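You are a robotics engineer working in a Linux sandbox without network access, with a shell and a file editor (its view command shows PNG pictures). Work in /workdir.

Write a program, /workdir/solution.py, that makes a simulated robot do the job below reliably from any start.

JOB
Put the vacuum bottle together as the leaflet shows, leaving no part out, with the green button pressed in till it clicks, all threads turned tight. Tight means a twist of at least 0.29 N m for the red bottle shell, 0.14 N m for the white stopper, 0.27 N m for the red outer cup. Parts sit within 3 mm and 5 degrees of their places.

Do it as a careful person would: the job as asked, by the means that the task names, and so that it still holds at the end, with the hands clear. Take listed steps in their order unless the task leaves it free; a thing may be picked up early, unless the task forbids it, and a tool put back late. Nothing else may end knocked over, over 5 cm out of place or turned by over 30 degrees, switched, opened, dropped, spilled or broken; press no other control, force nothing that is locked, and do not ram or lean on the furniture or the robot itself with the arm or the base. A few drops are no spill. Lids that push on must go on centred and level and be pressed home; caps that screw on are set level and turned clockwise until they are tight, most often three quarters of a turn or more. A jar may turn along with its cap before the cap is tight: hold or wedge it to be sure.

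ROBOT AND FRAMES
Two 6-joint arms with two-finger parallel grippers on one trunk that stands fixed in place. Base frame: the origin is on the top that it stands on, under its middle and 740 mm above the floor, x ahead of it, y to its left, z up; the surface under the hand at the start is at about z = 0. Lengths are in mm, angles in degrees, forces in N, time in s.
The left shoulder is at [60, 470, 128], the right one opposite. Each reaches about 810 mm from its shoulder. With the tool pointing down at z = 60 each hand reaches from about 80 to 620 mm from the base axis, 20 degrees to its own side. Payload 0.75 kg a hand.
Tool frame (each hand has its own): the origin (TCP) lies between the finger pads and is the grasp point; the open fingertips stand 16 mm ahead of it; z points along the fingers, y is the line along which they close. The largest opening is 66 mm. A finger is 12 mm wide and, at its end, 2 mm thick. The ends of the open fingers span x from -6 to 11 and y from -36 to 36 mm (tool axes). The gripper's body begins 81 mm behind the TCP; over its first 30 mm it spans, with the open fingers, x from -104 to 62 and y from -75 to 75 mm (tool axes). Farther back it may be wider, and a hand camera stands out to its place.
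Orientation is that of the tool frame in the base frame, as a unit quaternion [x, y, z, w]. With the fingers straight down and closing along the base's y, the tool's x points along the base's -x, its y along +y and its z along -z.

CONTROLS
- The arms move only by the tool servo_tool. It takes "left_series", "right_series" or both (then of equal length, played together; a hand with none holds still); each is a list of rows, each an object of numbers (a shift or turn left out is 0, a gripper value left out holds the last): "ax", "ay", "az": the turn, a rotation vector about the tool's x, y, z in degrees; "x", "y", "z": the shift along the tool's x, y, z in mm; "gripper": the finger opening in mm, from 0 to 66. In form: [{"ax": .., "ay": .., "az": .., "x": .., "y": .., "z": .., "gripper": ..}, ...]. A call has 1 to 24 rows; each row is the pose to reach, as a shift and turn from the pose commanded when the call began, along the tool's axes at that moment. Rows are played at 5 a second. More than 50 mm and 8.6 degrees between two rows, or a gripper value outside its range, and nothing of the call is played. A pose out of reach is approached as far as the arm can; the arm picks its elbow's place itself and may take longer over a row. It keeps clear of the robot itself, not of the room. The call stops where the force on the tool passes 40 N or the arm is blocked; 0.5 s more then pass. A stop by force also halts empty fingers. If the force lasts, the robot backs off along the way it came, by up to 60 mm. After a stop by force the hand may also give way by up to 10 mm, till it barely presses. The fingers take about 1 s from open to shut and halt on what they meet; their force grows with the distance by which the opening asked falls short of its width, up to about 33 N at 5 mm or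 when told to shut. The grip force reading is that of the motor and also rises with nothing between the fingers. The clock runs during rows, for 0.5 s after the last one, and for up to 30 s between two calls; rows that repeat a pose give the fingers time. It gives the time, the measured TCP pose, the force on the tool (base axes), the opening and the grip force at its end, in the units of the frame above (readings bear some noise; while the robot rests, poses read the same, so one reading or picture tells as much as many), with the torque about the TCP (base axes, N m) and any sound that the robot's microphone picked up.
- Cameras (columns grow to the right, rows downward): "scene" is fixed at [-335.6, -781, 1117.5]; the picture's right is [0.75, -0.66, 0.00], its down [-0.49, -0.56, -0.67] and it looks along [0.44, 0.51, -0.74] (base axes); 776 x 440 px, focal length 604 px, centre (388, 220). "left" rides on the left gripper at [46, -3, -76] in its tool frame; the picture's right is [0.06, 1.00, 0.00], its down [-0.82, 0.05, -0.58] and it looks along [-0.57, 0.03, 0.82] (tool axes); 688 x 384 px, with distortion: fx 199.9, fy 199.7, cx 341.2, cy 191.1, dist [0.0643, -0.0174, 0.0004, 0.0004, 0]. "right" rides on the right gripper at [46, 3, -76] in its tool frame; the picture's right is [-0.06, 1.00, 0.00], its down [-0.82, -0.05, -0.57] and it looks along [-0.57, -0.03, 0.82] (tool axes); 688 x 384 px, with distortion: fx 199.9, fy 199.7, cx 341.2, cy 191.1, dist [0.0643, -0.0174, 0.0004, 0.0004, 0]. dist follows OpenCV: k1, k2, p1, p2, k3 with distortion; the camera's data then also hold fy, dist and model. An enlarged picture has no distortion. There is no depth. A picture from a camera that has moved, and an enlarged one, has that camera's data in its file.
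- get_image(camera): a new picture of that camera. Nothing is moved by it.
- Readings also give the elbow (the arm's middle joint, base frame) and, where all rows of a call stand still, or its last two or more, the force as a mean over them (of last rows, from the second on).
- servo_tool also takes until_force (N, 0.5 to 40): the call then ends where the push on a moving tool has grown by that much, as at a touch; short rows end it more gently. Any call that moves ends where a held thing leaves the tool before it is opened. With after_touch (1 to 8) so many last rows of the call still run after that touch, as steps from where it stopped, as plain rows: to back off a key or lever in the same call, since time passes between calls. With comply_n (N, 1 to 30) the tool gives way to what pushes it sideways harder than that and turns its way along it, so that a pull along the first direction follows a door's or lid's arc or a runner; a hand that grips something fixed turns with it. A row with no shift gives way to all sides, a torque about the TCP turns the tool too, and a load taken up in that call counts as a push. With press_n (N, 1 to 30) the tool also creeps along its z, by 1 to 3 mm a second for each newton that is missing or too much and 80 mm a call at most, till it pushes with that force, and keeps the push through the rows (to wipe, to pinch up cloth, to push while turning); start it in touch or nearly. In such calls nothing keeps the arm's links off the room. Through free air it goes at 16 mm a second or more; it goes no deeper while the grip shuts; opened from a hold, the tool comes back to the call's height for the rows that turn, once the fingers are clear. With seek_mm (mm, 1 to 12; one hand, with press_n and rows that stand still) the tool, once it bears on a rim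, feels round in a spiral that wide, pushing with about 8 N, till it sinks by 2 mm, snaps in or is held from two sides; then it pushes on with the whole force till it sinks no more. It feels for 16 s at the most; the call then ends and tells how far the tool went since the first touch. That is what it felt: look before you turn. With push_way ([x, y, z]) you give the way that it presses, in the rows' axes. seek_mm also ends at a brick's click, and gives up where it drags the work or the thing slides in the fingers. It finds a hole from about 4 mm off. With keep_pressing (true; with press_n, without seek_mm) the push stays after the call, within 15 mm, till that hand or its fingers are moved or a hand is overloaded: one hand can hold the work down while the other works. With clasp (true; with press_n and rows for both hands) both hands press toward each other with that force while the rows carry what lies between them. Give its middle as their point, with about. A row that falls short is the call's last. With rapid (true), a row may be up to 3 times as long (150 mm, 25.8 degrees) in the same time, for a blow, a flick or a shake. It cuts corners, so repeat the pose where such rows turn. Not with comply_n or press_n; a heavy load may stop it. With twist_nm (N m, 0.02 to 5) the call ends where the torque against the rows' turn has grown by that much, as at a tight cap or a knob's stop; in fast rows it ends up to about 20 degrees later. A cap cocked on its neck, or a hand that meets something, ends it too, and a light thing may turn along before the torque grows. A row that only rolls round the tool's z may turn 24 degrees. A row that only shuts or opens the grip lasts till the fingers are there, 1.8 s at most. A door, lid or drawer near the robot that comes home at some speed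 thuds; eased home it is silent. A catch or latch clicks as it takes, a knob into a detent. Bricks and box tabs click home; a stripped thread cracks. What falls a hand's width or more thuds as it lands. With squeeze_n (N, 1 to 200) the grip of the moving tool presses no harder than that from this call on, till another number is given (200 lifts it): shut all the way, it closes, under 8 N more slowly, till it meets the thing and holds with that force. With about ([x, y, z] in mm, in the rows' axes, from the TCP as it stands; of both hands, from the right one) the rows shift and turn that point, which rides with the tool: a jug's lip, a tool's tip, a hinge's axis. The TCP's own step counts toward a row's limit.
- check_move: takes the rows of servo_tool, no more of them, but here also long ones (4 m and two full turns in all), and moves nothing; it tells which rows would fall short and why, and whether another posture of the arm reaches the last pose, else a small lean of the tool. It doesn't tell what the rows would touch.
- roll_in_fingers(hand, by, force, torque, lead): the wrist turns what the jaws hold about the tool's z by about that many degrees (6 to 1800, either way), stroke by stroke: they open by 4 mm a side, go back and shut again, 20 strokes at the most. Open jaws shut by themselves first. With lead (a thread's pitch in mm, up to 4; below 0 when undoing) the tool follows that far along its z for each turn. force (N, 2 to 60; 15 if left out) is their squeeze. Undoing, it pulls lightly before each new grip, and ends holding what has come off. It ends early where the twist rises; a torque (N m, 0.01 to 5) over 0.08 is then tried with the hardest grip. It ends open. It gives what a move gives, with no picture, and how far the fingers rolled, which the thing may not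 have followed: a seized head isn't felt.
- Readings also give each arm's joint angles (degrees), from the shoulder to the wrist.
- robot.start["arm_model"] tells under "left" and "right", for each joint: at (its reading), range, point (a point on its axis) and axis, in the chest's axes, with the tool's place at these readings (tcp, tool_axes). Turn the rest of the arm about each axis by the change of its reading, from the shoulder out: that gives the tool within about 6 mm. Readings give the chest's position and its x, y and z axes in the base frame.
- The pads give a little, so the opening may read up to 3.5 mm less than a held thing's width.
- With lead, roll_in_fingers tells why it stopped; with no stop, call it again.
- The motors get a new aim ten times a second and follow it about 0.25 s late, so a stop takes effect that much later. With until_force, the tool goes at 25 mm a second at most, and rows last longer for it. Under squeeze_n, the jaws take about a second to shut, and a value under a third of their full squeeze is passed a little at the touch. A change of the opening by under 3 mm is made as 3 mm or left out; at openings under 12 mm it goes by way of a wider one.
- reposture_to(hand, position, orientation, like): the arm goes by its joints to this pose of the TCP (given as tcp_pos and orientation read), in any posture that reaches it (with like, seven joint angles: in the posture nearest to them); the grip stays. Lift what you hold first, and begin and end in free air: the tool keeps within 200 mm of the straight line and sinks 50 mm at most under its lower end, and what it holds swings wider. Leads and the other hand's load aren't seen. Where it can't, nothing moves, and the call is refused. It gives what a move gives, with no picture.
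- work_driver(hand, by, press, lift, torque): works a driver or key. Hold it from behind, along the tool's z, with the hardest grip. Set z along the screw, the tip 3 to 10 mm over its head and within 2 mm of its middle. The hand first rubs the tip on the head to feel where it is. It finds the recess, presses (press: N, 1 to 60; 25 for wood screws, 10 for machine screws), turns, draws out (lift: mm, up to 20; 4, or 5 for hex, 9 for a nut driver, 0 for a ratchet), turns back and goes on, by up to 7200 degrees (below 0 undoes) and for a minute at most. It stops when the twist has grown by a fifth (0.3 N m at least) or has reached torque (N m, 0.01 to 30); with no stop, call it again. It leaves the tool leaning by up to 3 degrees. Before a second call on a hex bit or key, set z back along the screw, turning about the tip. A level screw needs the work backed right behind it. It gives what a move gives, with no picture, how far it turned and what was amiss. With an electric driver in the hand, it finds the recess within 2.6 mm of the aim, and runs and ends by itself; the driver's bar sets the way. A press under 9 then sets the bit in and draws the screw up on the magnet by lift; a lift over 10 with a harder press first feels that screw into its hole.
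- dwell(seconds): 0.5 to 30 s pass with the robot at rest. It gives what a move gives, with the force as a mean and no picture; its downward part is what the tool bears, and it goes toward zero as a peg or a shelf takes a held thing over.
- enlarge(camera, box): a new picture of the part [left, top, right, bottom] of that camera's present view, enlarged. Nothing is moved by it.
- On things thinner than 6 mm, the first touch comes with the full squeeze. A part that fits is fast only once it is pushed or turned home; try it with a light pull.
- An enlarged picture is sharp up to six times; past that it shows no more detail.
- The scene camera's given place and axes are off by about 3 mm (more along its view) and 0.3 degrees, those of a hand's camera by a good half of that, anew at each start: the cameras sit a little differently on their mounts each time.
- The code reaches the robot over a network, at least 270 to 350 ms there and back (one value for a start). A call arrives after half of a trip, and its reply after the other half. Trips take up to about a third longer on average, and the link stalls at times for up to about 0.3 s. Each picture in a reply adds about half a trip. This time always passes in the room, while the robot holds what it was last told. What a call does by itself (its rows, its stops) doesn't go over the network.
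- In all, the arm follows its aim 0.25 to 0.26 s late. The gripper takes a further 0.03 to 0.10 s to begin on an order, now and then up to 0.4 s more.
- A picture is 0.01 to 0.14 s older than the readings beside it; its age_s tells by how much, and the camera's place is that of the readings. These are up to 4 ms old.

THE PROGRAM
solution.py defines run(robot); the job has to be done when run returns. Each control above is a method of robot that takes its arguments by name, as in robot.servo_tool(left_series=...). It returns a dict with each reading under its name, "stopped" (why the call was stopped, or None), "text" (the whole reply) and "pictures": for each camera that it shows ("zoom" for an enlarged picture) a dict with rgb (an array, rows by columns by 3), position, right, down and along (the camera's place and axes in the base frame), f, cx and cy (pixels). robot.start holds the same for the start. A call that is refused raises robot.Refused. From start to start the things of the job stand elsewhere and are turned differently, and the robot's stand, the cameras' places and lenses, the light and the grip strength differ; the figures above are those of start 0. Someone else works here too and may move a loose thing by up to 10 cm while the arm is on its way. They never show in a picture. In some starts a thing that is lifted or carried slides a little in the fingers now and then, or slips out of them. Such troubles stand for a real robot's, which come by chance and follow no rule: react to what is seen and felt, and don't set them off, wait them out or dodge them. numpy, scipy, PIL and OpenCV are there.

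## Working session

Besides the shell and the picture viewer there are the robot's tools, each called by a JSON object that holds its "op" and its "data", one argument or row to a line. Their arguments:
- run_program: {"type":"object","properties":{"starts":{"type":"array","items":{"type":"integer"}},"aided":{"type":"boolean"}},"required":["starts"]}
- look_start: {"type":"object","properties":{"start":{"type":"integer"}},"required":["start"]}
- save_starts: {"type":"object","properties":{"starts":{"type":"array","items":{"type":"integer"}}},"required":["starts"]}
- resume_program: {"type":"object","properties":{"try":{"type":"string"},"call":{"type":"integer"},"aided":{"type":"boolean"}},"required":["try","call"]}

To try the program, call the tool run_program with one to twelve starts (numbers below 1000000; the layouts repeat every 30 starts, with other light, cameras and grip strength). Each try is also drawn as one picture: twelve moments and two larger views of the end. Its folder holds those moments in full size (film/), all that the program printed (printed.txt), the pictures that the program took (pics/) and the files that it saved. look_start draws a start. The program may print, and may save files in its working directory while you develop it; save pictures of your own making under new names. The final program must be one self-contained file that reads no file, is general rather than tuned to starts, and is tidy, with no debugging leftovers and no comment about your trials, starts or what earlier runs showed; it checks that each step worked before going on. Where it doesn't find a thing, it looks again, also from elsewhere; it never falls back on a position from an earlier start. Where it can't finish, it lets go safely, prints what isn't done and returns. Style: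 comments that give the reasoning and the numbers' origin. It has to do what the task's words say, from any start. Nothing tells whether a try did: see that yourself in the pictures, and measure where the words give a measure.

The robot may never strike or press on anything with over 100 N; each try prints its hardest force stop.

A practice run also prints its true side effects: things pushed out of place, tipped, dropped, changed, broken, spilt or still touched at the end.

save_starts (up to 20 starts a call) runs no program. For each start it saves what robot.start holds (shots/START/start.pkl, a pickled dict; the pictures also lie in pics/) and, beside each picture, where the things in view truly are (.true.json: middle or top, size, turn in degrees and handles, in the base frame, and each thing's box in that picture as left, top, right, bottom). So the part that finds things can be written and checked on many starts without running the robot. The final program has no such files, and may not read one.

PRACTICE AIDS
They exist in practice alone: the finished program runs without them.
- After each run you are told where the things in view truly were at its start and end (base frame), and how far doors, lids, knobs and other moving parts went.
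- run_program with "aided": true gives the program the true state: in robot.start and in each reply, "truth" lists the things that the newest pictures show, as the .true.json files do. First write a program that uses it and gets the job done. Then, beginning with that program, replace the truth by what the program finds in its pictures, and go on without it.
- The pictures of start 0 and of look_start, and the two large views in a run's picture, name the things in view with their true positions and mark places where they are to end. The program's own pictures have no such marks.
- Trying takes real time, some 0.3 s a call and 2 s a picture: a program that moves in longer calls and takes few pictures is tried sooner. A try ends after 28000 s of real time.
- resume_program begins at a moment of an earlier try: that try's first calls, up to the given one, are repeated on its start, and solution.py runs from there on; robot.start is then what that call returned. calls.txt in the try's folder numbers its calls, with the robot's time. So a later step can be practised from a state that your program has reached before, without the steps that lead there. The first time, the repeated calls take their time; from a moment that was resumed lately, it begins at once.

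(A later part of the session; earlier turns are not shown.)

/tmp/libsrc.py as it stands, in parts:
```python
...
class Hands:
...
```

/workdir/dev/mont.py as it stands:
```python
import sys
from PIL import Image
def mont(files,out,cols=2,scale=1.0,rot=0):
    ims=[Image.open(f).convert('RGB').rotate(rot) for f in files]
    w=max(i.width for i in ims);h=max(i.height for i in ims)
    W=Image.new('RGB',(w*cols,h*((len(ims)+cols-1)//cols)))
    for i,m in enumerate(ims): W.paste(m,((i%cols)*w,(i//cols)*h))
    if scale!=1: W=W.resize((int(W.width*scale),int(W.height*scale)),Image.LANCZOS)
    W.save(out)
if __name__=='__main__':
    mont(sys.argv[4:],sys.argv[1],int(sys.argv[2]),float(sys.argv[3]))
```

{"op": "run_program", "data": {
  "starts": [2022,2023,2024,2025,2026,2027,2028,2029,2030,2031,2032,2033],
  "aided": true
}}

```text
start 2022: the program ran to its end; ended at 1510 s after 839 calls; force stops 0; side effects: none; picture: runs/047_start2022/film.png
truly, at the start (base frame, mm): orange cushion middle [157.0, 207.0, 17.0], turned -172.0 degrees; bottle liner middle [318.0, -110.0, 81.0], turned -90.0 degrees; white gasket middle [163.0, -203.0, 10.0], turned -14.0 degrees; grey bumper ring middle [430.0, -217.0, 23.0], turned -4.0 degrees; yellow carrying ring middle [487.0, 375.0, 12.0], turned 78.0 degrees; tea strainer middle [487.0, -15.0, 30.0], turned 163.0 degrees; cream inner cup middle [508.0, 238.0, 30.0], turned -100.0 degrees; red bottle shell middle [402.0, 200.0, 51.0], turned 7.0 degrees; white stopper middle [194.0, 337.0, 23.0], turned -14.0 degrees; green pouring button middle [298.0, -325.0, 15.0], turned -90.0 degrees; red outer cup middle [368.0, -338.0, 41.0], turned 177.0 degrees; bottle foot middle [308.0, 60.0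, 18.0], turned -90.0 degrees; bottle work board middle [363.0, 60.0, 10.0], turned -90.0 degrees; leaflet middle [656.0, 60.0, 133.0], turned -90.0 degrees
truly, at the end (base frame, mm): bottle liner middle [309.0, 62.0, 98.0], turned -104.0 degrees; grey bumper ring middle [309.0, 63.0, 31.0], turned 69.0 degrees; yellow carrying ring middle [307.0, 47.0, 155.0], turned -98.0 degrees; tea strainer middle [309.0, 61.0, 176.0], turned 176.0 degrees; cream inner cup middle [309.0, 62.0, 198.0], turned -120.0 degrees; red bottle shell middle [309.0, 62.0, 102.0], turned 48.0 degrees; red outer cup middle [309.0, 62.0, 192.0], turned 171.0 degrees; bottle foot middle [309.0, 62.0, 18.0], turned -100.0 degrees
The bottle is put together.

start 2023: the program ran to its end; ended at 1515 s after 898 calls; force stops 0; side effects: none; picture: runs/047_start2023/film.png
truly, at the start (base frame, mm): orange cushion middle [144.0, -103.0, 12.0], turned -169.0 degrees; bottle liner middle [318.0, -160.0, 81.0], turned -90.0 degrees; white gasket middle [193.0, -232.0, 14.0], turned 179.0 degrees; grey bumper ring middle [440.0, -258.0, 23.0], turned -81.0 degrees; yellow carrying ring middle [356.0, 423.0, 12.0], turned 129.0 degrees; tea strainer middle [456.0, -162.0, 30.0], turned -35.0 degrees; cream inner cup middle [506.0, 121.0, 30.0], turned 123.0 degrees; red bottle shell middle [423.0, 12.0, 51.0], turned 113.0 degrees; white stopper middle [167.0, 283.0, 20.0], turned -20.0 degrees; green pouring button middle [291.0, -344.0, 15.0], turned 101.0 degrees; red outer cup middle [503.0, -395.0, 41.0], turned 2.0 degrees; bottle foot middle [308.0, 10.0, 18.0], turned -90.0 degrees; bottle work board middle [363.0, 10.0, 10.0], turned -90.0 degrees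; leaflet middle [656.0, 10.0, 133.0], turned -90.0 degrees
truly, at the end (base frame, mm): bottle liner middle [311.0, 12.0, 98.0], turned -83.0 degrees; grey bumper ring middle [310.0, 12.0, 31.0], turned -57.0 degrees; yellow carrying ring middle [308.0, -2.0, 155.0], turned -102.0 degrees; tea strainer middle [311.0, 13.0, 176.0], turned -26.0 degrees; cream inner cup middle [311.0, 13.0, 198.0], turned 94.0 degrees; red bottle shell middle [310.0, 12.0, 102.0], turned 79.0 degrees; red outer cup middle [310.0, 12.0, 191.0], turned 13.0 degrees; yellow teacloth middle [307.0, -554.0, 26.0], its own corners [[310.0, -523.0, 1.0], [400.0, -596.0, 1.0], [336.0, -497.0, 1.0], [192.0, -566.0, 1.0]], 17% lying open
cushion: the fingers did not close on it
The bottle is put together.

start 2024: the program ran to its end; ended at 1890 s after 1069 calls; force stops 0; side effects: none; picture: runs/047_start2024/film.png
truly, at the start (base frame, mm): orange cushion middle [182.0, 19.0, 20.0], turned -12.0 degrees; bottle liner middle [318.0, -210.0, 81.0], turned -90.0 degrees; white gasket middle [207.0, -371.0, 14.0], turned 106.0 degrees; grey bumper ring middle [355.0, -324.0, 23.0], turned 13.0 degrees; yellow carrying ring middle [466.0, 341.0, 12.0], turned -154.0 degrees; tea strainer middle [397.0, -137.0, 30.0], turned 146.0 degrees; cream inner cup middle [420.0, 40.0, 30.0], turned 149.0 degrees; red bottle shell middle [395.0, 150.0, 51.0], turned 111.0 degrees; white stopper middle [190.0, 275.0, 23.0], turned 66.0 degrees; green pouring button middle [290.0, -476.0, 15.0], turned -107.0 degrees; red outer cup middle [470.0, -309.0, 41.0], turned -124.0 degrees; bottle foot middle [308.0, -40.0, 18.0], turned -90.0 degrees; bottle work board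 middle [363.0, -40.0, 10.0], turned -90.0 degrees; leaflet middle [656.0, -40.0, 133.0], turned -90.0 degrees
truly, at the end (base frame, mm): bottle liner middle [300.0, -43.0, 98.0], turned -83.0 degrees; grey bumper ring middle [300.0, -42.0, 31.0], turned 41.0 degrees; yellow carrying ring middle [292.0, -56.0, 155.0], turned -120.0 degrees; tea strainer middle [300.0, -43.0, 176.0], turned 83.0 degrees; cream inner cup middle [300.0, -42.0, 198.0], turned 146.0 degrees; red bottle shell middle [300.0, -42.0, 102.0], turned 89.0 degrees; red outer cup middle [300.0, -42.0, 192.0], turned -138.0 degrees; yellow teacloth middle [307.0, -604.0, 26.0], its own corners [[311.0, -573.0, 1.0], [401.0, -646.0, 1.0], [336.0, -546.0, 1.0], [192.0, -616.0, 1.0]], 17% lying open
stopper: it is no longer where it was
The bottle is put together.

start 2025: the program ran to its end; ended at 1465 s after 836 calls; force stops 0; side effects: none; picture: runs/047_start2025/film.png
truly, at the start (base frame, mm): orange cushion middle [126.0, 116.0, 12.0], turned 129.0 degrees; bottle liner middle [384.0, -113.0, 81.0], turned 60.0 degrees; white gasket middle [273.0, -347.0, 14.0], turned -126.0 degrees; grey bumper ring middle [424.0, -226.0, 23.0], turned 92.0 degrees; yellow carrying ring middle [390.0, 325.0, 12.0], turned 166.0 degrees; tea strainer middle [486.0, 7.0, 30.0], turned 32.0 degrees; cream inner cup middle [456.0, 154.0, 30.0], turned 13.0 degrees; red bottle shell middle [362.0, 154.0, 51.0], turned -79.0 degrees; white stopper middle [243.0, 380.0, 23.0], turned 117.0 degrees; green pouring button middle [294.0, -261.0, 15.0], turned -27.0 degrees; red outer cup middle [358.0, -335.0, 41.0], turned -38.0 degrees; bottle foot middle [308.0, 10.0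, 18.0], turned -90.0 degrees; bottle work board middle [363.0, 10.0, 10.0], turned -90.0 degrees; leaflet middle [656.0, 10.0, 133.0], turned -90.0 degrees
truly, at the end (base frame, mm): bottle liner middle [311.0, 11.0, 98.0], turned 45.0 degrees; grey bumper ring middle [312.0, 11.0, 31.0], turned 134.0 degrees; yellow carrying ring middle [306.0, -3.0, 155.0], turned -109.0 degrees; tea strainer middle [312.0, 11.0, 176.0], turned 25.0 degrees; cream inner cup middle [311.0, 11.0, 198.0], turned -31.0 degrees; red bottle shell middle [311.0, 11.0, 102.0], turned 43.0 degrees; white stopper middle [311.0, 11.0, 192.0], turned 46.0 degrees; red outer cup middle [311.0, 11.0, 191.0], turned -59.0 degrees; yellow teacloth middle [307.0, -554.0, 26.0], its own corners [[310.0, -523.0, 1.0], [400.0, -596.0, 1.0], [336.0, -497.0, 1.0], [192.0, -566.0, 1.0]], 17% lying open
The bottle is put together.

start 2026: the program ran to its end; ended at 1368 s after 778 calls; force stops 0; side effects: none; picture: runs/047_start2026/film.png
truly, at the start (base frame, mm): orange cushion middle [217.0, 126.0, 20.0], turned 140.0 degrees; bottle liner middle [409.0, -167.0, 81.0], turned -17.0 degrees; white gasket middle [186.0, -297.0, 14.0], turned 124.0 degrees; grey bumper ring middle [523.0, -279.0, 23.0], turned 84.0 degrees; yellow carrying ring middle [380.0, 390.0, 12.0], turned -108.0 degrees; tea strainer middle [506.0, 10.0, 30.0], turned 77.0 degrees; cream inner cup middle [494.0, 127.0, 30.0], turned 130.0 degrees; red bottle shell middle [369.0, 211.0, 51.0], turned -168.0 degrees; white stopper middle [253.0, 329.0, 23.0], turned 97.0 degrees; green pouring button middle [218.0, -221.0, 15.0], turned -53.0 degrees; red outer cup middle [384.0,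 -351.0, 41.0], turned -141.0 degrees; bottle foot middle [308.0, 10.0, 18.0], turned -90.0 degrees; bottle work board middle [363.0, 10.0, 10.0], turned -90.0 degrees; leaflet middle [656.0, 10.0, 133.0], turned -90.0 degrees
truly, at the end (base frame, mm): bottle liner middle [311.0, 8.0, 98.0], turned -22.0 degrees; grey bumper ring middle [310.0, 9.0, 31.0], turned 116.0 degrees; yellow carrying ring middle [308.0, -6.0, 155.0], turned -102.0 degrees; tea strainer middle [311.0, 8.0, 176.0], turned 37.0 degrees; red bottle shell middle [310.0, 9.0, 102.0], turned 93.0 degrees; white stopper middle [310.0, 9.0, 192.0], turned 65.0 degrees; red outer cup middle [310.0, 9.0, 191.0], turned -79.0 degrees; yellow teacloth middle [307.0, -554.0, 26.0], its own corners [[310.0, -523.0, 1.0], [400.0, -596.0, 1.0], [336.0, -497.0, 1.0], [192.0, -566.0, 1.0]], 17% lying open
The bottle is put together.

start 2027: the program ran to its end; ended at 1588 s after 899 calls; force stops 0; side effects: none; picture: runs/047_start2027/film.png
truly, at the start (base frame, mm): orange cushion middle [258.0, 71.0, 20.0], turned -111.0 degrees; bottle liner middle [318.0, -210.0, 81.0], turned -90.0 degrees; white gasket middle [81.0, -314.0, 6.0], turned -128.0 degrees; grey bumper ring middle [542.0, -400.0, 23.0], turned -155.0 degrees; yellow carrying ring middle [372.0, 383.0, 12.0], turned 132.0 degrees; tea strainer middle [423.0, -165.0, 30.0], turned -179.0 degrees; cream inner cup middle [490.0, -238.0, 30.0], turned 18.0 degrees; red bottle shell middle [370.0, 127.0, 51.0], turned -170.0 degrees; white stopper middle [165.0, 279.0, 19.0], turned -112.0 degrees; green pouring button middle [301.0, -281.0, 15.0], turned -177.0 degrees; red outer cup middle [411.0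, -454.0, 41.0], turned 106.0 degrees; bottle foot middle [308.0, -40.0, 18.0], turned -90.0 degrees; bottle work board middle [363.0, -40.0, 10.0], turned -90.0 degrees; leaflet middle [658.0, -40.0, 133.0], turned -90.0 degrees; yellow teacloth middle [307.0, -604.0, 26.0], its own corners [[310.0, -573.0, 1.0], [400.0, -646.0, 1.0], [336.0, -547.0, 1.0], [192.0, -616.0, 1.0]], 17% lying open
truly, at the end (base frame, mm): orange cushion middle [309.0, -39.0, 28.0], turned 124.0 degrees; bottle liner middle [309.0, -39.0, 98.0], turned -56.0 degrees; grey bumper ring middle [309.0, -40.0, 31.0], turned -105.0 degrees; yellow carrying ring middle [303.0, -54.0, 155.0], turned -109.0 degrees; tea strainer middle [310.0, -40.0, 176.0], turned -170.0 degrees; cream inner cup middle [309.0, -40.0, 198.0], turned 38.0 degrees; red bottle shell middle [309.0, -39.0, 102.0], turned -81.0 degrees; red outer cup middle [309.0, -39.0, 191.0], turned 154.0 degrees; yellow teacloth middle [307.0, -604.0, 26.0], its own corners [[310.0, -573.0, 1.0], [400.0, -646.0, 1.0], [336.0, -547.0, 1.0], [192.0, -616.0, 1.0]], 17% lying open
cushion: it lies otherwise than was thought
cushion: the fingers did not close on it
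The bottle is put together.

start 2028: the program ran to its end; ended at 1455 s after 813 calls; force stops 0; side effects: none; picture: runs/047_start2028/film.png
truly, at the start (base frame, mm): orange cushion middle [154.0, -42.0, 16.0], turned 165.0 degrees; bottle liner middle [318.0, -160.0, 81.0], turned -90.0 degrees; white gasket middle [208.0, -405.0, 14.0], turned -44.0 degrees; grey bumper ring middle [464.0, -211.0, 23.0], turned 153.0 degrees; yellow carrying ring middle [389.0, 372.0, 12.0], turned -49.0 degrees; tea strainer middle [480.0, 1.0, 30.0], turned 102.0 degrees; cream inner cup middle [416.0, 116.0, 30.0], turned 65.0 degrees; red bottle shell middle [295.0, 142.0, 51.0], turned -119.0 degrees; white stopper middle [235.0, 362.0, 23.0], turned -27.0 degrees; green pouring button middle [304.0, -415.0, 15.0], turned -65.0 degrees; red outer cup middle [445.0, -363.0, 41.0], turned -45.0 degrees; bottle foot middle [308.0, 10.0, 18.0], turned -90.0 degrees; bottle work board middle [363.0, 10.0, 10.0], turned -90.0 degrees; leaflet middle [662.0, -5.0, 133.0], turned -90.0 degrees
truly, at the end (base frame, mm): bottle liner middle [310.0, 17.0, 98.0], turned -91.0 degrees; grey bumper ring middle [310.0, 16.0, 31.0], turned -179.0 degrees; yellow carrying ring middle [305.0, 3.0, 155.0], turned -107.0 degrees; cream inner cup middle [309.0, 17.0, 198.0], turned 70.0 degrees; red bottle shell middle [309.0, 17.0, 102.0], turned -109.0 degrees; white stopper middle [309.0, 17.0, 191.0], turned -41.0 degrees; red outer cup middle [309.0, 17.0, 191.0], turned -46.0 degrees; yellow teacloth middle [307.0, -554.0, 26.0], its own corners [[310.0, -523.0, 1.0], [400.0, -596.0, 1.0], [336.0, -497.0, 1.0], [192.0, -566.0, 1.0]], 17% lying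 open
The bottle is put together.

start 2029: the program ran to its end; ended at 1771 s after 993 calls; force stops 0; side effects: none; picture: runs/047_start2029/film.png
truly, at the start (base frame, mm): orange cushion middle [174.0, -165.0, 19.0], turned 121.0 degrees; bottle liner middle [442.0, -219.0, 81.0], turned -83.0 degrees; white gasket middle [223.0, -353.0, 14.0], turned -73.0 degrees; grey bumper ring middle [531.0, -466.0, 21.0], turned -29.0 degrees; yellow carrying ring middle [350.0, 331.0, 12.0], turned 80.0 degrees; tea strainer middle [512.0, -142.0, 30.0], turned -164.0 degrees; cream inner cup middle [388.0, 59.0, 30.0], turned -40.0 degrees; red bottle shell middle [462.0, 168.0, 51.0], turned -1.0 degrees; white stopper middle [158.0, 240.0, 15.0], turned -83.0 degrees; green pouring button middle [291.0, -479.0, 15.0], turned -10.0 degrees; red outer cup middle [535.0, -317.0, 41.0], turned 64.0 degrees; yellow teacloth middle [307.0, -604.0, 26.0], its own corners [[310.0, -573.0, 1.0], [400.0, -646.0, 1.0], [336.0, -547.0, 1.0], [192.0, -616.0, 1.0]], 17% lying open; bottle foot middle [308.0, -40.0, 18.0], turned -90.0 degrees; bottle work board middle [363.0, -40.0, 10.0], turned -90.0 degrees; leaflet middle [656.0, -40.0, 133.0], turned -90.0 degrees
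truly, at the end (base frame, mm): bottle liner middle [307.0, -45.0, 98.0], turned -59.0 degrees; white gasket middle [308.0, -45.0, 155.0], turned -125.0 degrees; grey bumper ring middle [308.0, -46.0, 31.0], turned 14.0 degrees; yellow carrying ring middle [305.0, -61.0, 155.0], turned -100.0 degrees; tea strainer middle [307.0, -46.0, 176.0], turned -161.0 degrees; cream inner cup middle [307.0, -46.0, 198.0], turned -32.0 degrees; red bottle shell middle [307.0, -45.0, 102.0], turned 139.0 degrees; red outer cup middle [307.0, -45.0, 192.0], turned 108.0 degrees; yellow teacloth middle [307.0, -604.0, 26.0], its own corners [[310.0, -573.0, 1.0], [400.0, -646.0, 1.0], [336.0, -547.0, 1.0], [192.0, -616.0, 1.0]], 17% lying open
stopper: the fingers did not get round it
stopper: the fingers did not get round it
stopper: the fingers did not get round it
The bottle is put together.

start 2030: the program ran to its end; ended at 980 s after 579 calls; force stops 0; side effects: none; picture: runs/047_start2030/film.png
truly, at the start (base frame, mm): orange cushion middle [209.0, 183.0, 20.0], turned 168.0 degrees; bottle liner middle [318.0, -110.0, 81.0], turned -90.0 degrees; white gasket middle [193.0, -189.0, 14.0], turned -23.0 degrees; grey bumper ring middle [462.0, -208.0, 23.0], turned -2.0 degrees; yellow carrying ring middle [337.0, 387.0, 12.0], turned -36.0 degrees; tea strainer middle [432.0, 49.0, 30.0], turned -85.0 degrees; cream inner cup middle [354.0, 164.0, 30.0], turned -64.0 degrees; red bottle shell middle [454.0, 183.0, 51.0], turned 143.0 degrees; white stopper middle [170.0, 329.0, 20.0], turned -46.0 degrees; green pouring button middle [296.0, -383.0, 15.0], turned -96.0 degrees; red outer cup middle [452.0, -346.0, 41.0], turned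 125.0 degrees; bottle foot middle [308.0, 60.0, 18.0], turned -90.0 degrees; bottle work board middle [363.0, 60.0, 10.0], turned -90.0 degrees; leaflet middle [661.0, 8.0, 133.0], turned -91.0 degrees
truly, at the end (base frame, mm): orange cushion middle [307.0, 61.0, 28.0], turned 81.0 degrees; bottle liner middle [241.0, 488.0, 81.0], turned -28.0 degrees; white gasket middle [241.0, 487.0, 152.0], turned 66.0 degrees; grey bumper ring middle [462.0, -208.0, 23.0], turned -2.0 degrees; yellow carrying ring middle [337.0, 387.0, 12.0], turned -36.0 degrees; tea strainer middle [432.0, 49.0, 30.0], turned -85.0 degrees; cream inner cup middle [354.0, 164.0, 30.0], turned -64.0 degrees; red bottle shell middle [454.0, 183.0, 51.0], turned 143.0 degrees; white stopper middle [170.0, 329.0, 20.0], turned -46.0 degrees; green pouring button middle [296.0, -383.0, 15.0], turned -96.0 degrees; red outer cup middle [452.0, -346.0, 41.0], turned 125.0 degrees; yellow teacloth middle [307.0, -504.0, 26.0], its own corners [[310.0, -473.0, 1.0], [400.0, -546.0, 1.0], [336.0, -447.0, 1.0], [192.0, -516.0, 1.0]], 17% lying open
gasket: it is not seen on the bottle
gasket: it was not found
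gasket: it was not found
gasket: it was not found
gasket: it was not found
gasket: it was not found
gasket: it was not found
gasket: it was not found
gasket: it was not found
gasket: it was not found
Not done: gasket, shell, bumper, ring, strainer, stopper, button, inner cup, outer cup

start 2031: the program ran to its end; ended at 1586 s after 851 calls; force stops 0; side effects: none; picture: runs/047_start2031/film.png
truly, at the start (base frame, mm): orange cushion middle [160.0, 34.0, 17.0], turned -74.0 degrees; bottle liner middle [457.0, -254.0, 81.0], turned 160.0 degrees; white gasket middle [169.0, -289.0, 11.0], turned 71.0 degrees; grey bumper ring middle [317.0, -425.0, 23.0], turned 87.0 degrees; yellow carrying ring middle [395.0, 366.0, 12.0], turned 71.0 degrees; tea strainer middle [319.0, 45.0, 30.0], turned 166.0 degrees; cream inner cup middle [462.0, -81.0, 30.0], turned 107.0 degrees; red bottle shell middle [370.0, 139.0, 51.0], turned 1.0 degrees; white stopper middle [163.0, 270.0, 19.0], turned -31.0 degrees; green pouring button middle [299.0, -322.0, 15.0], turned 4.0 degrees; red outer cup middle [560.0, -374.0, 38.0], turned 34.0 degrees; bottle foot middle [308.0, -40.0, 18.0], turned -90.0 degrees; bottle work board middle [363.0, -40.0, 10.0], turned -90.0 degrees; leaflet middle [656.0, -40.0, 133.0], turned -90.0 degrees
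truly, at the end (base frame, mm): bottle liner middle [305.0, -40.0, 98.0], turned 167.0 degrees; grey bumper ring middle [305.0, -40.0, 31.0], turned 118.0 degrees; yellow carrying ring middle [300.0, -55.0, 155.0], turned -108.0 degrees; tea strainer middle [306.0, -41.0, 176.0], turned -178.0 degrees; cream inner cup middle [306.0, -41.0, 198.0], turned 54.0 degrees; red bottle shell middle [306.0, -40.0, 102.0], turned 72.0 degrees; green pouring button middle [306.0, -40.0, 208.0], turned 16.0 degrees; red outer cup middle [306.0, -40.0, 191.0], turned -44.0 degrees; yellow teacloth middle [307.0, -604.0, 26.0], its own corners [[310.0, -573.0, 1.0], [400.0, -646.0, 1.0], [336.0, -547.0, 1.0], [192.0, -616.0, 1.0]], 17% lying open
ring: the hand cannot reach that far
The bottle is put together.

start 2032: the program ran to its end; ended at 1506 s after 823 calls; force stops 0; side effects: none; picture: runs/047_start2032/film.png
truly, at the start (base frame, mm): orange cushion middle [173.0, 152.0, 19.0], turned -135.0 degrees; bottle liner middle [318.0, -210.0, 81.0], turned -90.0 degrees; white gasket middle [210.0, -291.0, 14.0], turned -134.0 degrees; grey bumper ring middle [385.0, -352.0, 23.0], turned -92.0 degrees; yellow carrying ring middle [344.0, 316.0, 12.0], turned -115.0 degrees; tea strainer middle [441.0, -111.0, 30.0], turned 11.0 degrees; cream inner cup middle [490.0, -23.0, 30.0], turned -114.0 degrees; red bottle shell middle [334.0, 114.0, 51.0], turned -121.0 degrees; white stopper middle [218.0, 231.0, 23.0], turned -5.0 degrees; green pouring button middle [289.0, -521.0, 7.0], turned 46.0 degrees; red outer cup middle [515.0, -390.0, 41.0], turned 167.0 degrees; bottle foot middle [308.0, -40.0, 18.0], turned -90.0 degrees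; bottle work board middle [363.0, -40.0, 10.0], turned -90.0 degrees; leaflet middle [656.0, -40.0, 133.0], turned -90.0 degrees
truly, at the end (base frame, mm): bottle liner middle [305.0, -44.0, 98.0], turned -93.0 degrees; grey bumper ring middle [304.0, -43.0, 31.0], turned -19.0 degrees; yellow carrying ring middle [300.0, -58.0, 155.0], turned -107.0 degrees; tea strainer middle [304.0, -43.0, 176.0], turned -51.0 degrees; red bottle shell middle [305.0, -44.0, 102.0], turned -93.0 degrees; white stopper middle [305.0, -44.0, 191.0], turned 3.0 degrees; red outer cup middle [305.0, -44.0, 191.0], turned 132.0 degrees; yellow teacloth middle [307.0, -604.0, 26.0], its own corners [[310.0, -573.0, 1.0], [400.0, -646.0, 1.0], [336.0, -547.0, 1.0], [192.0, -616.0, 1.0]], 17% lying open
The bottle is put together.

start 2033: the program ran to its end; ended at 1449 s after 821 calls; force stops 0; side effects: none; picture: runs/047_start2033/film.png
truly, at the start (base frame, mm): orange cushion middle [159.0, 119.0, 17.0], turned -103.0 degrees; bottle liner middle [318.0, -210.0, 81.0], turned -90.0 degrees; white gasket middle [212.0, -413.0, 14.0], turned 119.0 degrees; grey bumper ring middle [472.0, -317.0, 23.0], turned 123.0 degrees; yellow carrying ring middle [360.0, 357.0, 12.0], turned 30.0 degrees; tea strainer middle [485.0, -57.0, 30.0], turned 109.0 degrees; cream inner cup middle [483.0, 133.0, 30.0], turned 159.0 degrees; red bottle shell middle [375.0, 135.0, 51.0], turned -26.0 degrees; white stopper middle [113.0, 252.0, 15.0], turned -15.0 degrees; green pouring button middle [279.0, -416.0, 15.0], turned -157.0 degrees; red outer cup middle [422.0, -453.0, 41.0], turned -62.0 degrees; bottle foot middle [308.0, -40.0, 18.0], turned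 -90.0 degrees; bottle work board middle [363.0, -40.0, 10.0], turned -90.0 degrees; leaflet middle [656.0, -40.0, 133.0], turned -90.0 degrees
truly, at the end (base frame, mm): bottle liner middle [307.0, -43.0, 98.0], turned -87.0 degrees; grey bumper ring middle [307.0, -44.0, 31.0], turned -176.0 degrees; yellow carrying ring middle [310.0, -57.0, 155.0], turned -78.0 degrees; tea strainer middle [307.0, -42.0, 176.0], turned 126.0 degrees; cream inner cup middle [307.0, -42.0, 198.0], turned 123.0 degrees; red bottle shell middle [307.0, -43.0, 102.0], turned 36.0 degrees; red outer cup middle [307.0, -43.0, 192.0], turned -14.0 degrees; yellow teacloth middle [307.0, -604.0, 26.0], its own corners [[310.0, -573.0, 1.0], [400.0, -646.0, 1.0], [336.0, -547.0, 1.0], [192.0, -616.0, 1.0]], 17% lying open
stopper: it is no longer where it was
The bottle is put together.
```

```bash
cd /workdir
dev/S 47_2030 | sed -n '/STEP gasket 1/,/STEP gasket 3/p' | cut -c1-200
```

```text
[100 162s] STEP gasket 1 
[103 162s] PLAN gasket 1.33 left
[114 184s] GRIP gasket 2.40 30.90
[116 186s] HOVER gasket 0.07 17.60
[119 193s] PECK gasket 21.60 [0. 0. 0.]
[132 211s] SLID gasket [0.61 0.78 0.79 0.77]
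[132 211s] DOWN? gasket [ 0.92 16.13 6.3 ]
[136 218s] ORIENT left False [0.46 0.46 0.44 0.31 0.29]
[138 223s] GO AND SEE 0.07 left
[142 228s] ON STACK? gasket 0
[142 228s] SETBACK gasket it is not seen on the bottle
[144 236s] STEP gasket 2 
[152 236s] ON STACK? gasket 0
[152 236s] LOOKOUT right 30 ['gasket']
[155 248s] ON STACK? gasket 0
[155 248s] LOOKOUT right 0 ['gasket']
[158 252s] ON STACK? gasket 0
[158 252s] LOOKOUT right 60 ['gasket']
[163 257s] ON STACK? gasket 0
[163 257s] LOOKOUT right 25 ['gasket']
[166 264s] ON STACK? gasket 0
[166 264s] LOOKOUT right 75 ['gasket']
[171 268s] ON STACK? gasket 0
[171 268s] LOOKOUT right -15 ['gasket']
[174 276s] ON STACK? gasket 0
[174 276s] LOOKOUT left -40 ['gasket']
[178 281s] ON STACK? gasket 0
[178 281s] LOOKOUT left -10 ['gasket']
[181 285s] ON STACK? gasket 0
[181 285s] LOOKOUT left -65 ['gasket']
[186 290s] ON STACK? gasket 0
[186 290s] LOOKOUT left -35 ['gasket']
[188 296s] FOUND gasket left camera 0.73 23.27
[189 296s] ORIENT left False [0.35 0.34 0.35 0.36 0.36]
[189 296s] GONE after close-up gasket 0.26
[191 296s] LOOKOUT left -80 ['gasket']
[193 305s] ORIENT left False [0.71 0.71 0.72 0.72 0.72]
[195 305s] GO AND SEE 0.07 left
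[198 314s] ORIENT left False [0.7 0.7 0.7 0.7 0.7]
[199 314s] ORIENT left False [0.63 0.63 0.63 0.57 0.53]
[199 314s] GONE liner foot 0.64 -0.63
[199 314s] SETBACK gasket it was not found
[201 322s] STEP gasket 3 
[532 900s] STEP gasket 10 
[534 900s] FOUND foot scene camera 0.71 167.84
[540 900s] LOOKOUT right 30 ['gasket']
[542 913s] ORIENT right False [0.74 0.74 0.74 0.74 0.74]
[542 913s] LOOKOUT right 0 ['gasket']
[544 916s] LOOKOUT right 60 ['gasket']
[546 920s] ORIENT right False [0.73 0.73 0.72 0.72 0.71]
[548 920s] LOOKOUT right 25 ['gasket']
[550 926s] LOOKOUT right 75 ['gasket']
[552 930s] ORIENT right False [0.69 0.7 0.7 0.7 0.69]
[553 930s] ORIENT right False [0.56 0.55 0.55 0.53 0.4 ]
[554 930s] ORIENT right False [0.56 0.56 0.56 0.55 0.53]
[554 930s] LOOKOUT right -15 ['gasket']
[556 938s] LOOKOUT left -40 ['gasket']
[559 943s] ORIENT left False [0.8 0.8 0.8 0.8 0.8]
[559 943s] LOOKOUT left -10 ['gasket']
[561 946s] ORIENT left False [0.71 0.72 0.72 0.72 0.71]
[561 946s] LOOKOUT left -65 ['gasket']
[563 950s] ORIENT left False [0.75 0.75 0.75 0.75 0.75]
[564 950s] LOOKOUT left -35 ['gasket']
[566 955s] ORIENT left False [0.69 0.68 0.68 0.68 0.68]
[566 955s] FOUND gasket left camera 0.71 22.01
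[567 955s] ORIENT left False [0.29 0.29 0.31 0.27 0.33]
[567 955s] GONE after close-up gasket 0.20
[569 955s] LOOKOUT left -80 ['gasket']
[571 963s] ORIENT left False [0.72 0.72 0.72 0.72 0.72]
[573 963s] GO AND SEE 0.07 left
[576 972s] ORIENT left False [0.69 0.69 0.69 0.68 0.68]
[577 972s] ORIENT left False [0.65 0.65 0.65 0.65 0.6 ]
[577 972s] GONE liner foot 0.64 -0.62
[577 972s] SETBACK gasket it was not found
[579 979s] END cpu 278.56
```

```bash
cd /workdir && V=3 dev/L 47_2030 112 143 | grep -v "joints\|board\|bumper\|cup\|button\|stopper\|strainer\|shell\| ring" | grep -v "^\[1\(32\|42\).*- gasket" | cut -c1-190 | head -120; python3 dev/mont.py /tmp/m.png 3 0.62 $(for n in 116 130 132 136 138 141; do ls runs/047_start2030/v$n.jpg 2>/dev/null; done); ls runs/047_start2030/v1[1-4]*.jpg | tr '\n' ' '
```

```text
[112 179s] LOOK left camera f406
[112 179s]       + left       q0.86 vis0.90 n154 sur0.2 jump [-0.   0.   0.1] [0.  0.1 0. ] 
[112 179s]       + gasket     q0.86 vis0.71 n328 sur0.4 jump [-0.4  0.1  0.2] [-0.2  0.1 -0.1] err[-0.4  0.8 -0.1] tilt 0.2/0
[113 181s]   . servo l 2 tcp [ 174.  -184.3   31.4] lag [-0.1  -1.59 -0.38 -0.08 -0.07  0.25] F [1.7, -5.6, 0.1] M [0.06, -0.02, 0.06] w 19.80 0.00  
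[114 184s]   . servo l 8 tcp [ 173.7 -184.5   32. ] lag [-0.11 -1.51 -0.49  0.11  0.08 -0.25] F [0.8, -2.8, 2.4] M [0.09, 0.0, 0.02] w 2.40 30.90  
[114 184s] GRIP gasket 2.40 30.90
[115 186s]   . servo l 7 tcp [ 174.3 -185.    73.7] lag [-0.08 -2.68 -0.45 -0.12 -0.46 -0.04] F [-0.4, 0.0, -2.1] M [-0.04, 0.02, -0.03] w 3.00 13.80  
[116 186s] LOOK left camera f406
[116 186s]       - left       q0.42 vis0.78 n136 sur0.9 jump [-0.1  0.3 -0.5] [-0.   0.1 -0. ] 
[116 186s]       - gasket     q0.82 vis0.66 n307 sur0.9 jump [-0.3 -1.4 -1.2] [ 0.5 -0.2 -0.5] err[-0.   0.9  0.5] tilt 0.6/1
[116 186s]       + gasket     q0.82 vis0.66 n307 sur0.9 jump [-0.3 -1.4 -1.2] [ 0.5 -0.2 -0.5] err[-0.   0.9  0.5] tilt 0.6/1
[116 186s] HOLD gasket True 3.00 [0.78 0.57]
[116 186s] HOVER gasket 0.07 17.60
[117 192s]   . servo l 14 tcp [290.9  57.1 214.3] lag [ 0.16 -1.44 -0.43 -0.09 -0.11 -0.55] F [2.4, -3.6, 0.9] M [0.08, 0.01, -0.06] w 2.10 31.30  
[118 193s]   . repos l 0 tcp [290.7  57.6 213.9] lag [ 0.   -0.98 -0.64 -0.   -0.24  0.1 ] F [0.5, 0.3, -0.3] M [-0.07, -0.01, 0.01] w 2.10 31.30  
[119 193s] LOOK left camera f190
[119 193s]       + left       q0.79 vis0.92 n140 sur0.2 jump [ 0.   0.  -0.1] [0.  0.1 0. ] 
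[119 193s]       + liner      q0.63 vis0.73 n177 sur1.4 jump [-0.6 -0.6  2.5] [-0.2  0.3 -0.3] err[2.2 0.9 0.6] tilt 0.4/0
[119 193s]       - gasket     q0.83 vis0.64 n140 sur0.3 jump [-0.1 -0.2  0.1] [ 0.2 -0.2 -0.3] err[1.3 2.  0.8] tilt 0.3/0
[119 193s]       + gasket     q0.83 vis0.64 n140 sur0.3 jump [-0.1 -0.2  0.1] [ 0.2 -0.2 -0.3] err[1.3 2.  0.8] tilt 0.3/0
[119 193s] HOLD gasket True 2.10 [0.77 0.7 ]
[119 193s] PECK gasket 21.60 [0. 0. 0.]
[120 193s] LOOK scene camera f2049
[120 193s]       + liner      q0.62 vis0.85 n437 sur2.4 jump [-0.6 -1.3  0.9] [0.5 0.7 1. ] err[2.  1.9 1. ] tilt 0.5/0
[120 193s]       + foot       q0.82 vis0.67 n456 sur0.1 jump [-0.   0.   0.6] [-0.  -0.3 -0.2] err[ 1.9  1.5 -0.2] tilt 0.4/0
[120 193s]       + cushion    q0.75 vis0.15 n42 sur0.4 jump [-0.1 -0.  -0. ] [-0.   0.1  0. ] err[ 2.1  1.1 -0.3] tilt 0.3/0
[120 193s]       - gasket     q0.90 vis0.57 n141 sur1.8 jump [1.  0.9 0.6] [-0.1  0.6 -0.1] err[ 2.   1.8 -0.4] tilt 0.1/0
[120 193s]       + gasket     q0.90 vis0.57 n141 sur1.8 jump [1.  0.9 0.6] [-0.1  0.6 -0.1] err[ 2.   1.8 -0.4] tilt 0.1/0
[120 193s] MISS [  0.76  -3.24 -14.6 ] [-0.02  0.08  0.  ] sd [0.68 0.63 0.36]
[121 196s]   . servo l 4 tcp [291.4  56.2 199.7] lag [-0.32 -0.29 -0.37  0.09 -0.07  0.02] F [0.5, 0.0, 1.0] M [0.05, 0.06, -0.05] w 2.10 31.50  
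[122 197s]   . servo l 2 tcp [292.2  55.3 203.7] lag [-0.01 -1.41 -0.88 -0.1   0.13 -0.  ] F [0.7, -1.8, -1.3] M [-0.01, -0.04, 0.01] w 2.10 31.00  
[123 199s]   . servo l 2 tcp [291.3  56.6 199. ] lag [-0.04 -0.49 -0.76 -0.22 -0.13  0.36] F [-1.8, 2.0, -0.4] M [-0.01, -0.04, 0.05] w 2.10 31.60  
[124 200s]   . servo l 2 tcp [291.9  55.9 201.2] lag [-0.03 -1.63 -0.9  -0.3  -0.18  0.27] F [0.7, -1.2, -1.5] M [-0.07, -0.01, 0.03] w 2.10 31.00  
[125 200s] LOOK left camera f376
[125 200s]       + left       q0.85 vis0.67 n116 sur0.4 jump [-0.   0.1 -0.1] [-0.   0.1  0. ] 
[125 200s]       + liner      q0.64 vis0.61 n305 sur1.5 jump [-0.7 -0.2  0.7] [-0.2 -0.2 -0.5] err[1.9 1.6 1.1] tilt 0.3/0
[125 200s]       - gasket     q0.75 vis0.65 n279 sur0.9 jump [-0.3  0.2 -1.1] [ 0.  -0.1 -0.8] err[1.4 0.9 0.4] tilt 0.5/1
[125 200s]       + gasket     q0.75 vis0.65 n279 sur0.9 jump [-0.3  0.2 -1.1] [ 0.  -0.1 -0.8] err[1.4 0.9 0.4] tilt 0.5/1
[125 200s] HOLD gasket True 2.10 [0.78 0.68]
[125 200s] MISS [-0.61 -0.48 -0.36] [ 0.47 -0.13  0.  ] sd [0.59 0.58 0.47]
[126 203s]   . servo l 6 tcp [292.   54.  194.4] lag [-0.29 -0.4  -0.01  0.17 -0.3  -0.11] F [0.6, -0.2, 1.6] M [0.02, 0.03, -0.05] w 2.10 31.20  
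[126 203s] SINK gasket to 18.96 F 0 got [ 0.27 -0.9  19.57]
[127 204s]   . servo l 4 tcp [292.4  53.9 193.2] lag [-0.07 -0.99 -0.13  0.15 -0.03 -0.37] F [2.3, -2.9, 3.5] M [0.09, 0.05, -0.01] w 2.10 30.60  
[127 204s] SINK gasket to 17.60 F 0 got [ 0.75 -1.05 18.5 ]
[128 206s]   . servo l 5 tcp [292.9  53.5 193. ] lag [-0.04 -0.86  0.14 -0.14 -0.14  0.02] F [2.0, -2.4, 4.6] M [0.06, 0.04, 0.01] w 2.10 31.10  
[128 206s] SINK gasket to 14.60 F 0 got [ 1.34 -1.58 18.33]
[129 208s]   . servo l 5 tcp [292.1  54.4 190.7] lag [ 0.    0.21  0.37 -0.17  0.4   0.04] F [0.8, -1.0, 7.4] M [-0.11, -0.03, -0.02] w 2.10 30.90  
[129 208s] SINK gasket to 14.60 F 4 got [ 0.47 -0.47 16.02]
[130 210s]   . servo l 4 tcp [291.5  54.2 190.7] lag [ 0.02  0.22  0.35 -0.12  0.39  0.11] F [0.9, -1.9, 8.5] M [0.04, -0.09, 0.03] w 2.10 31.00  
[130 210s] SINK gasket to 14.60 F 4 got [-0.17 -0.69 15.95]
[131 211s]   . servo l 4 tcp [291.2  54.3 187.6] lag [ 0.03  0.35  0.84  0.04  0.46 -0.15] F [-0.1, -0.7, 9.8] M [0.01, -0.2, -0.01] w 2.10 31.20  
[131 211s] SINK gasket to 14.60 F 8 got [-0.51 -0.48 12.84]
[132 211s] SLID gasket [0.61 0.78 0.79 0.77]
[132 211s] LOOK left camera f606
[132 211s]       + left       q0.75 vis0.66 n113 sur0.2 jump [-0.   0.1 -0.1] [-0.1  0.1  0. ] 
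[132 211s]       + liner      q0.50 vis0.40 n195 sur0.7 jump [-0.5  0.4  0.3] [-0.2  1.  -0.8] err[1.9 0.2 1.2] tilt 0.3/0
[132 211s]       + gasket     q0.79 vis0.52 n368 sur1.3 jump [ 0.1  2.2 -1.5] [-1.   3.   5.8] err[0.8 0.9 0.8] tilt 6.3/7
[132 211s] HOLD gasket True 2.10 [0.7  0.74]
[132 211s] DOWN? gasket [ 0.92 16.13  6.3 ]
[133 214s]   . servo l 2 tcp [291.3  54.5 188.2] lag [-0.   -0.98 -0.82 -0.36 -0.21  0.01] F [0.6, 0.5, -1.1] M [0.09, -0.14, 0.02] w 2.10 30.90  
[134 216s]   . servo l 5 tcp [290.1  52.8 189.3] lag [ 0.1  -0.98 -0.66  0.04 -0.14  0.01] F [1.8, -2.4, -1.1] M [0.07, 0.08, -0.02] w 14.40 0.30  
[135 218s]   . servo l 5 tcp [279.8  72.6 228.1] lag [ 0.27 -1.8  -0.97 -0.13 -0.47  0.02] F [-0.5, 0.2, -3.1] M [-0.05, 0.02, 0.02] w 14.40 0.10  
[136 218s] ORIENT left False [0.46 0.46 0.44 0.31 0.29]
[136 218s] LOOK left camera f414
[136 218s]       + left       q0.82 vis0.64 n110 sur0.2 jump [0. 0. 0.] [-0.  0.  0.] 
[136 218s]       - liner      q0.22 vis0.80 n390 sur1.6 jump [-1.2  1.6  1.9] [ 0.   0.3 -0. ] err[ 14.9 -13.9 -38.7] tilt 0.3/7
[136 218s]       - foot       q0.24 vis0.07 n38 sur3.0 jump [-4.5  1.8  4.2] [-0.  -0.2  0.1] err[ 2.   1.  -0.1] tilt 0.4/0
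[136 218s]       - gasket     q0.28 vis0.96 n344 sur4.0 jump [ 4.6 -5.9 -5.2] [-3.5 -1.4 -1.6] err[  6.  -20.3 -36.3] tilt 6.3/2
[136 218s]       - liner      q0.20 vis0.77 n382 sur1.6 jump [ 6.8 -1.2 -5.3] [ 1.8 -0.8 -0.1] err[ 14.9 -13.9 -38.7] tilt 0.3/7
[136 218s]       - gasket     q0.23 vis0.96 n300 sur2.9 jump [25.   7.4 10.7] [ 1.1 -0.5 -3.4] err[  6.  -20.3 -36.3] tilt 6.3/2
[137 223s]   . servo l 15 tcp [270.5 450.4 235.5] lag [ 0.65 -1.02  0.02 -0.05  0.11  0.31] F [2.9, -0.7, 0.4] M [-0.07, -0.07, 0.01] w 66.00 0.00  
[138 223s] LOOK scene camera f2281
[138 223s]       - liner      q0.14 vis0.79 n445 sur2.2 jump [-1.7  3.6 -2.5] [-0.1  0.6  0.9] err[  59.4 -435.   -50.7] tilt 0.3/14
[138 223s]       + foot       q0.83 vis0.67 n506 sur0.1 jump [-0.1 -0.2  1. ] [0.  0.  0.1] 
[138 223s]       + cushion    q0.66 vis0.18 n58 sur3.6 jump [-0.4  0.7 -0.5] [0.2 0.5 0.4] err[ 2.6  0.5 -0.3] tilt 0.4/0
[138 223s]       - gasket     q0.10 vis0.96 n259 sur1.1 jump [ 0.9 -1.4 -0.4] [-1.7  1.3 -1.2] err[  41.5 -444.5  -47.3] tilt 6.3/12
[138 223s] GO AND SEE 0.07 left
[139 227s]   . servo l 12 tcp [265.5 134.6 267. ] lag [-0.13 -0.01 -1.3  -0.11 -0.57  0.07] F [-1.3, 2.6, -1.3] M [0.05, 0.06, -0.05] w 66.00 0.00  
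[140 228s]   . repos l 0 tcp [265.9 134.5 266.9] lag [-0.04 -0.78 -0.63  0.01 -0.1   0.  ] F [-0.1, -1.5, -0.4] M [0.05, -0.01, 0.0] w 66.00 0.00  
[141 228s] LOOK left camera f190
[141 228s]       + left       q0.89 vis1.00 n132 sur0.2 jump [0. 0. 0.] [-0.  0.  0.] 
[141 228s]       - liner      q0.23 vis0.88 n160 sur1.0 jump [-0.1  0.6  0.3] [ 0.1 -0.  -0. ] err[  69.1 -427.3   18.3] tilt 0.3/0
[141 228s]       - liner      q0.21 vis0.97 n157 sur4.8 jump [-2.9  6.1 38.7] [ 3.1 -7.1  4.2] err[  69.1 -427.3   18.3] tilt 0.3/0
[142 228s] LOOK left camera f682
[142 228s]       - left       q0.94 vis0.10 n18 sur0.3 jump [ 0. -0. -0.] [ 0.1 -0.1  0. ] 
[142 228s]       - liner      q0.14 vis0.68 n357 sur0.6 jump [-0.2  0.1 -0.5] [-0.2  0.9 -0.1] err[  69.4 -427.5   18.3] tilt 0.3/0
[142 228s]       - liner      q0.17 vis0.80 n426 sur3.0 jump [ 1.3  5.3 23.6] [ 1.   0.8 -0.7] err[  69.4 -427.5   18.3] tilt 0.3/0
[142 228s] ON STACK? gasket 0
[142 228s] SETBACK gasket it is not seen on the bottle
[143 232s]   . servo l 5 tcp [250.4 162.6 302.9] lag [ 0.17 -0.84 -1.34  0.15  0.26 -0.09] F [0.1, -0.1, -1.8] M [-0.01, -0.05, 0.02] w 66.00 0.10  
runs/047_start2030/v110.jpg runs/047_start2030/v112.jpg runs/047_start2030/v116.jpg runs/047_start2030/v119.jpg runs/047_start2030/v120.jpg runs/047_start2030/v125.jpg runs/047_start2030/v132.jpg runs/047_start2030/v136.jpg runs/047_start2030/v138.jpg runs/047_start2030/v141.jpg runs/047_start2030/v142.jpg runs/047_start2030/v145.jpg runs/047_start2030/v146.jpg runs/047_start2030/v147.jpg runs/047_start2030/v148.jpg runs/047_start2030/v149.jpg 
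```

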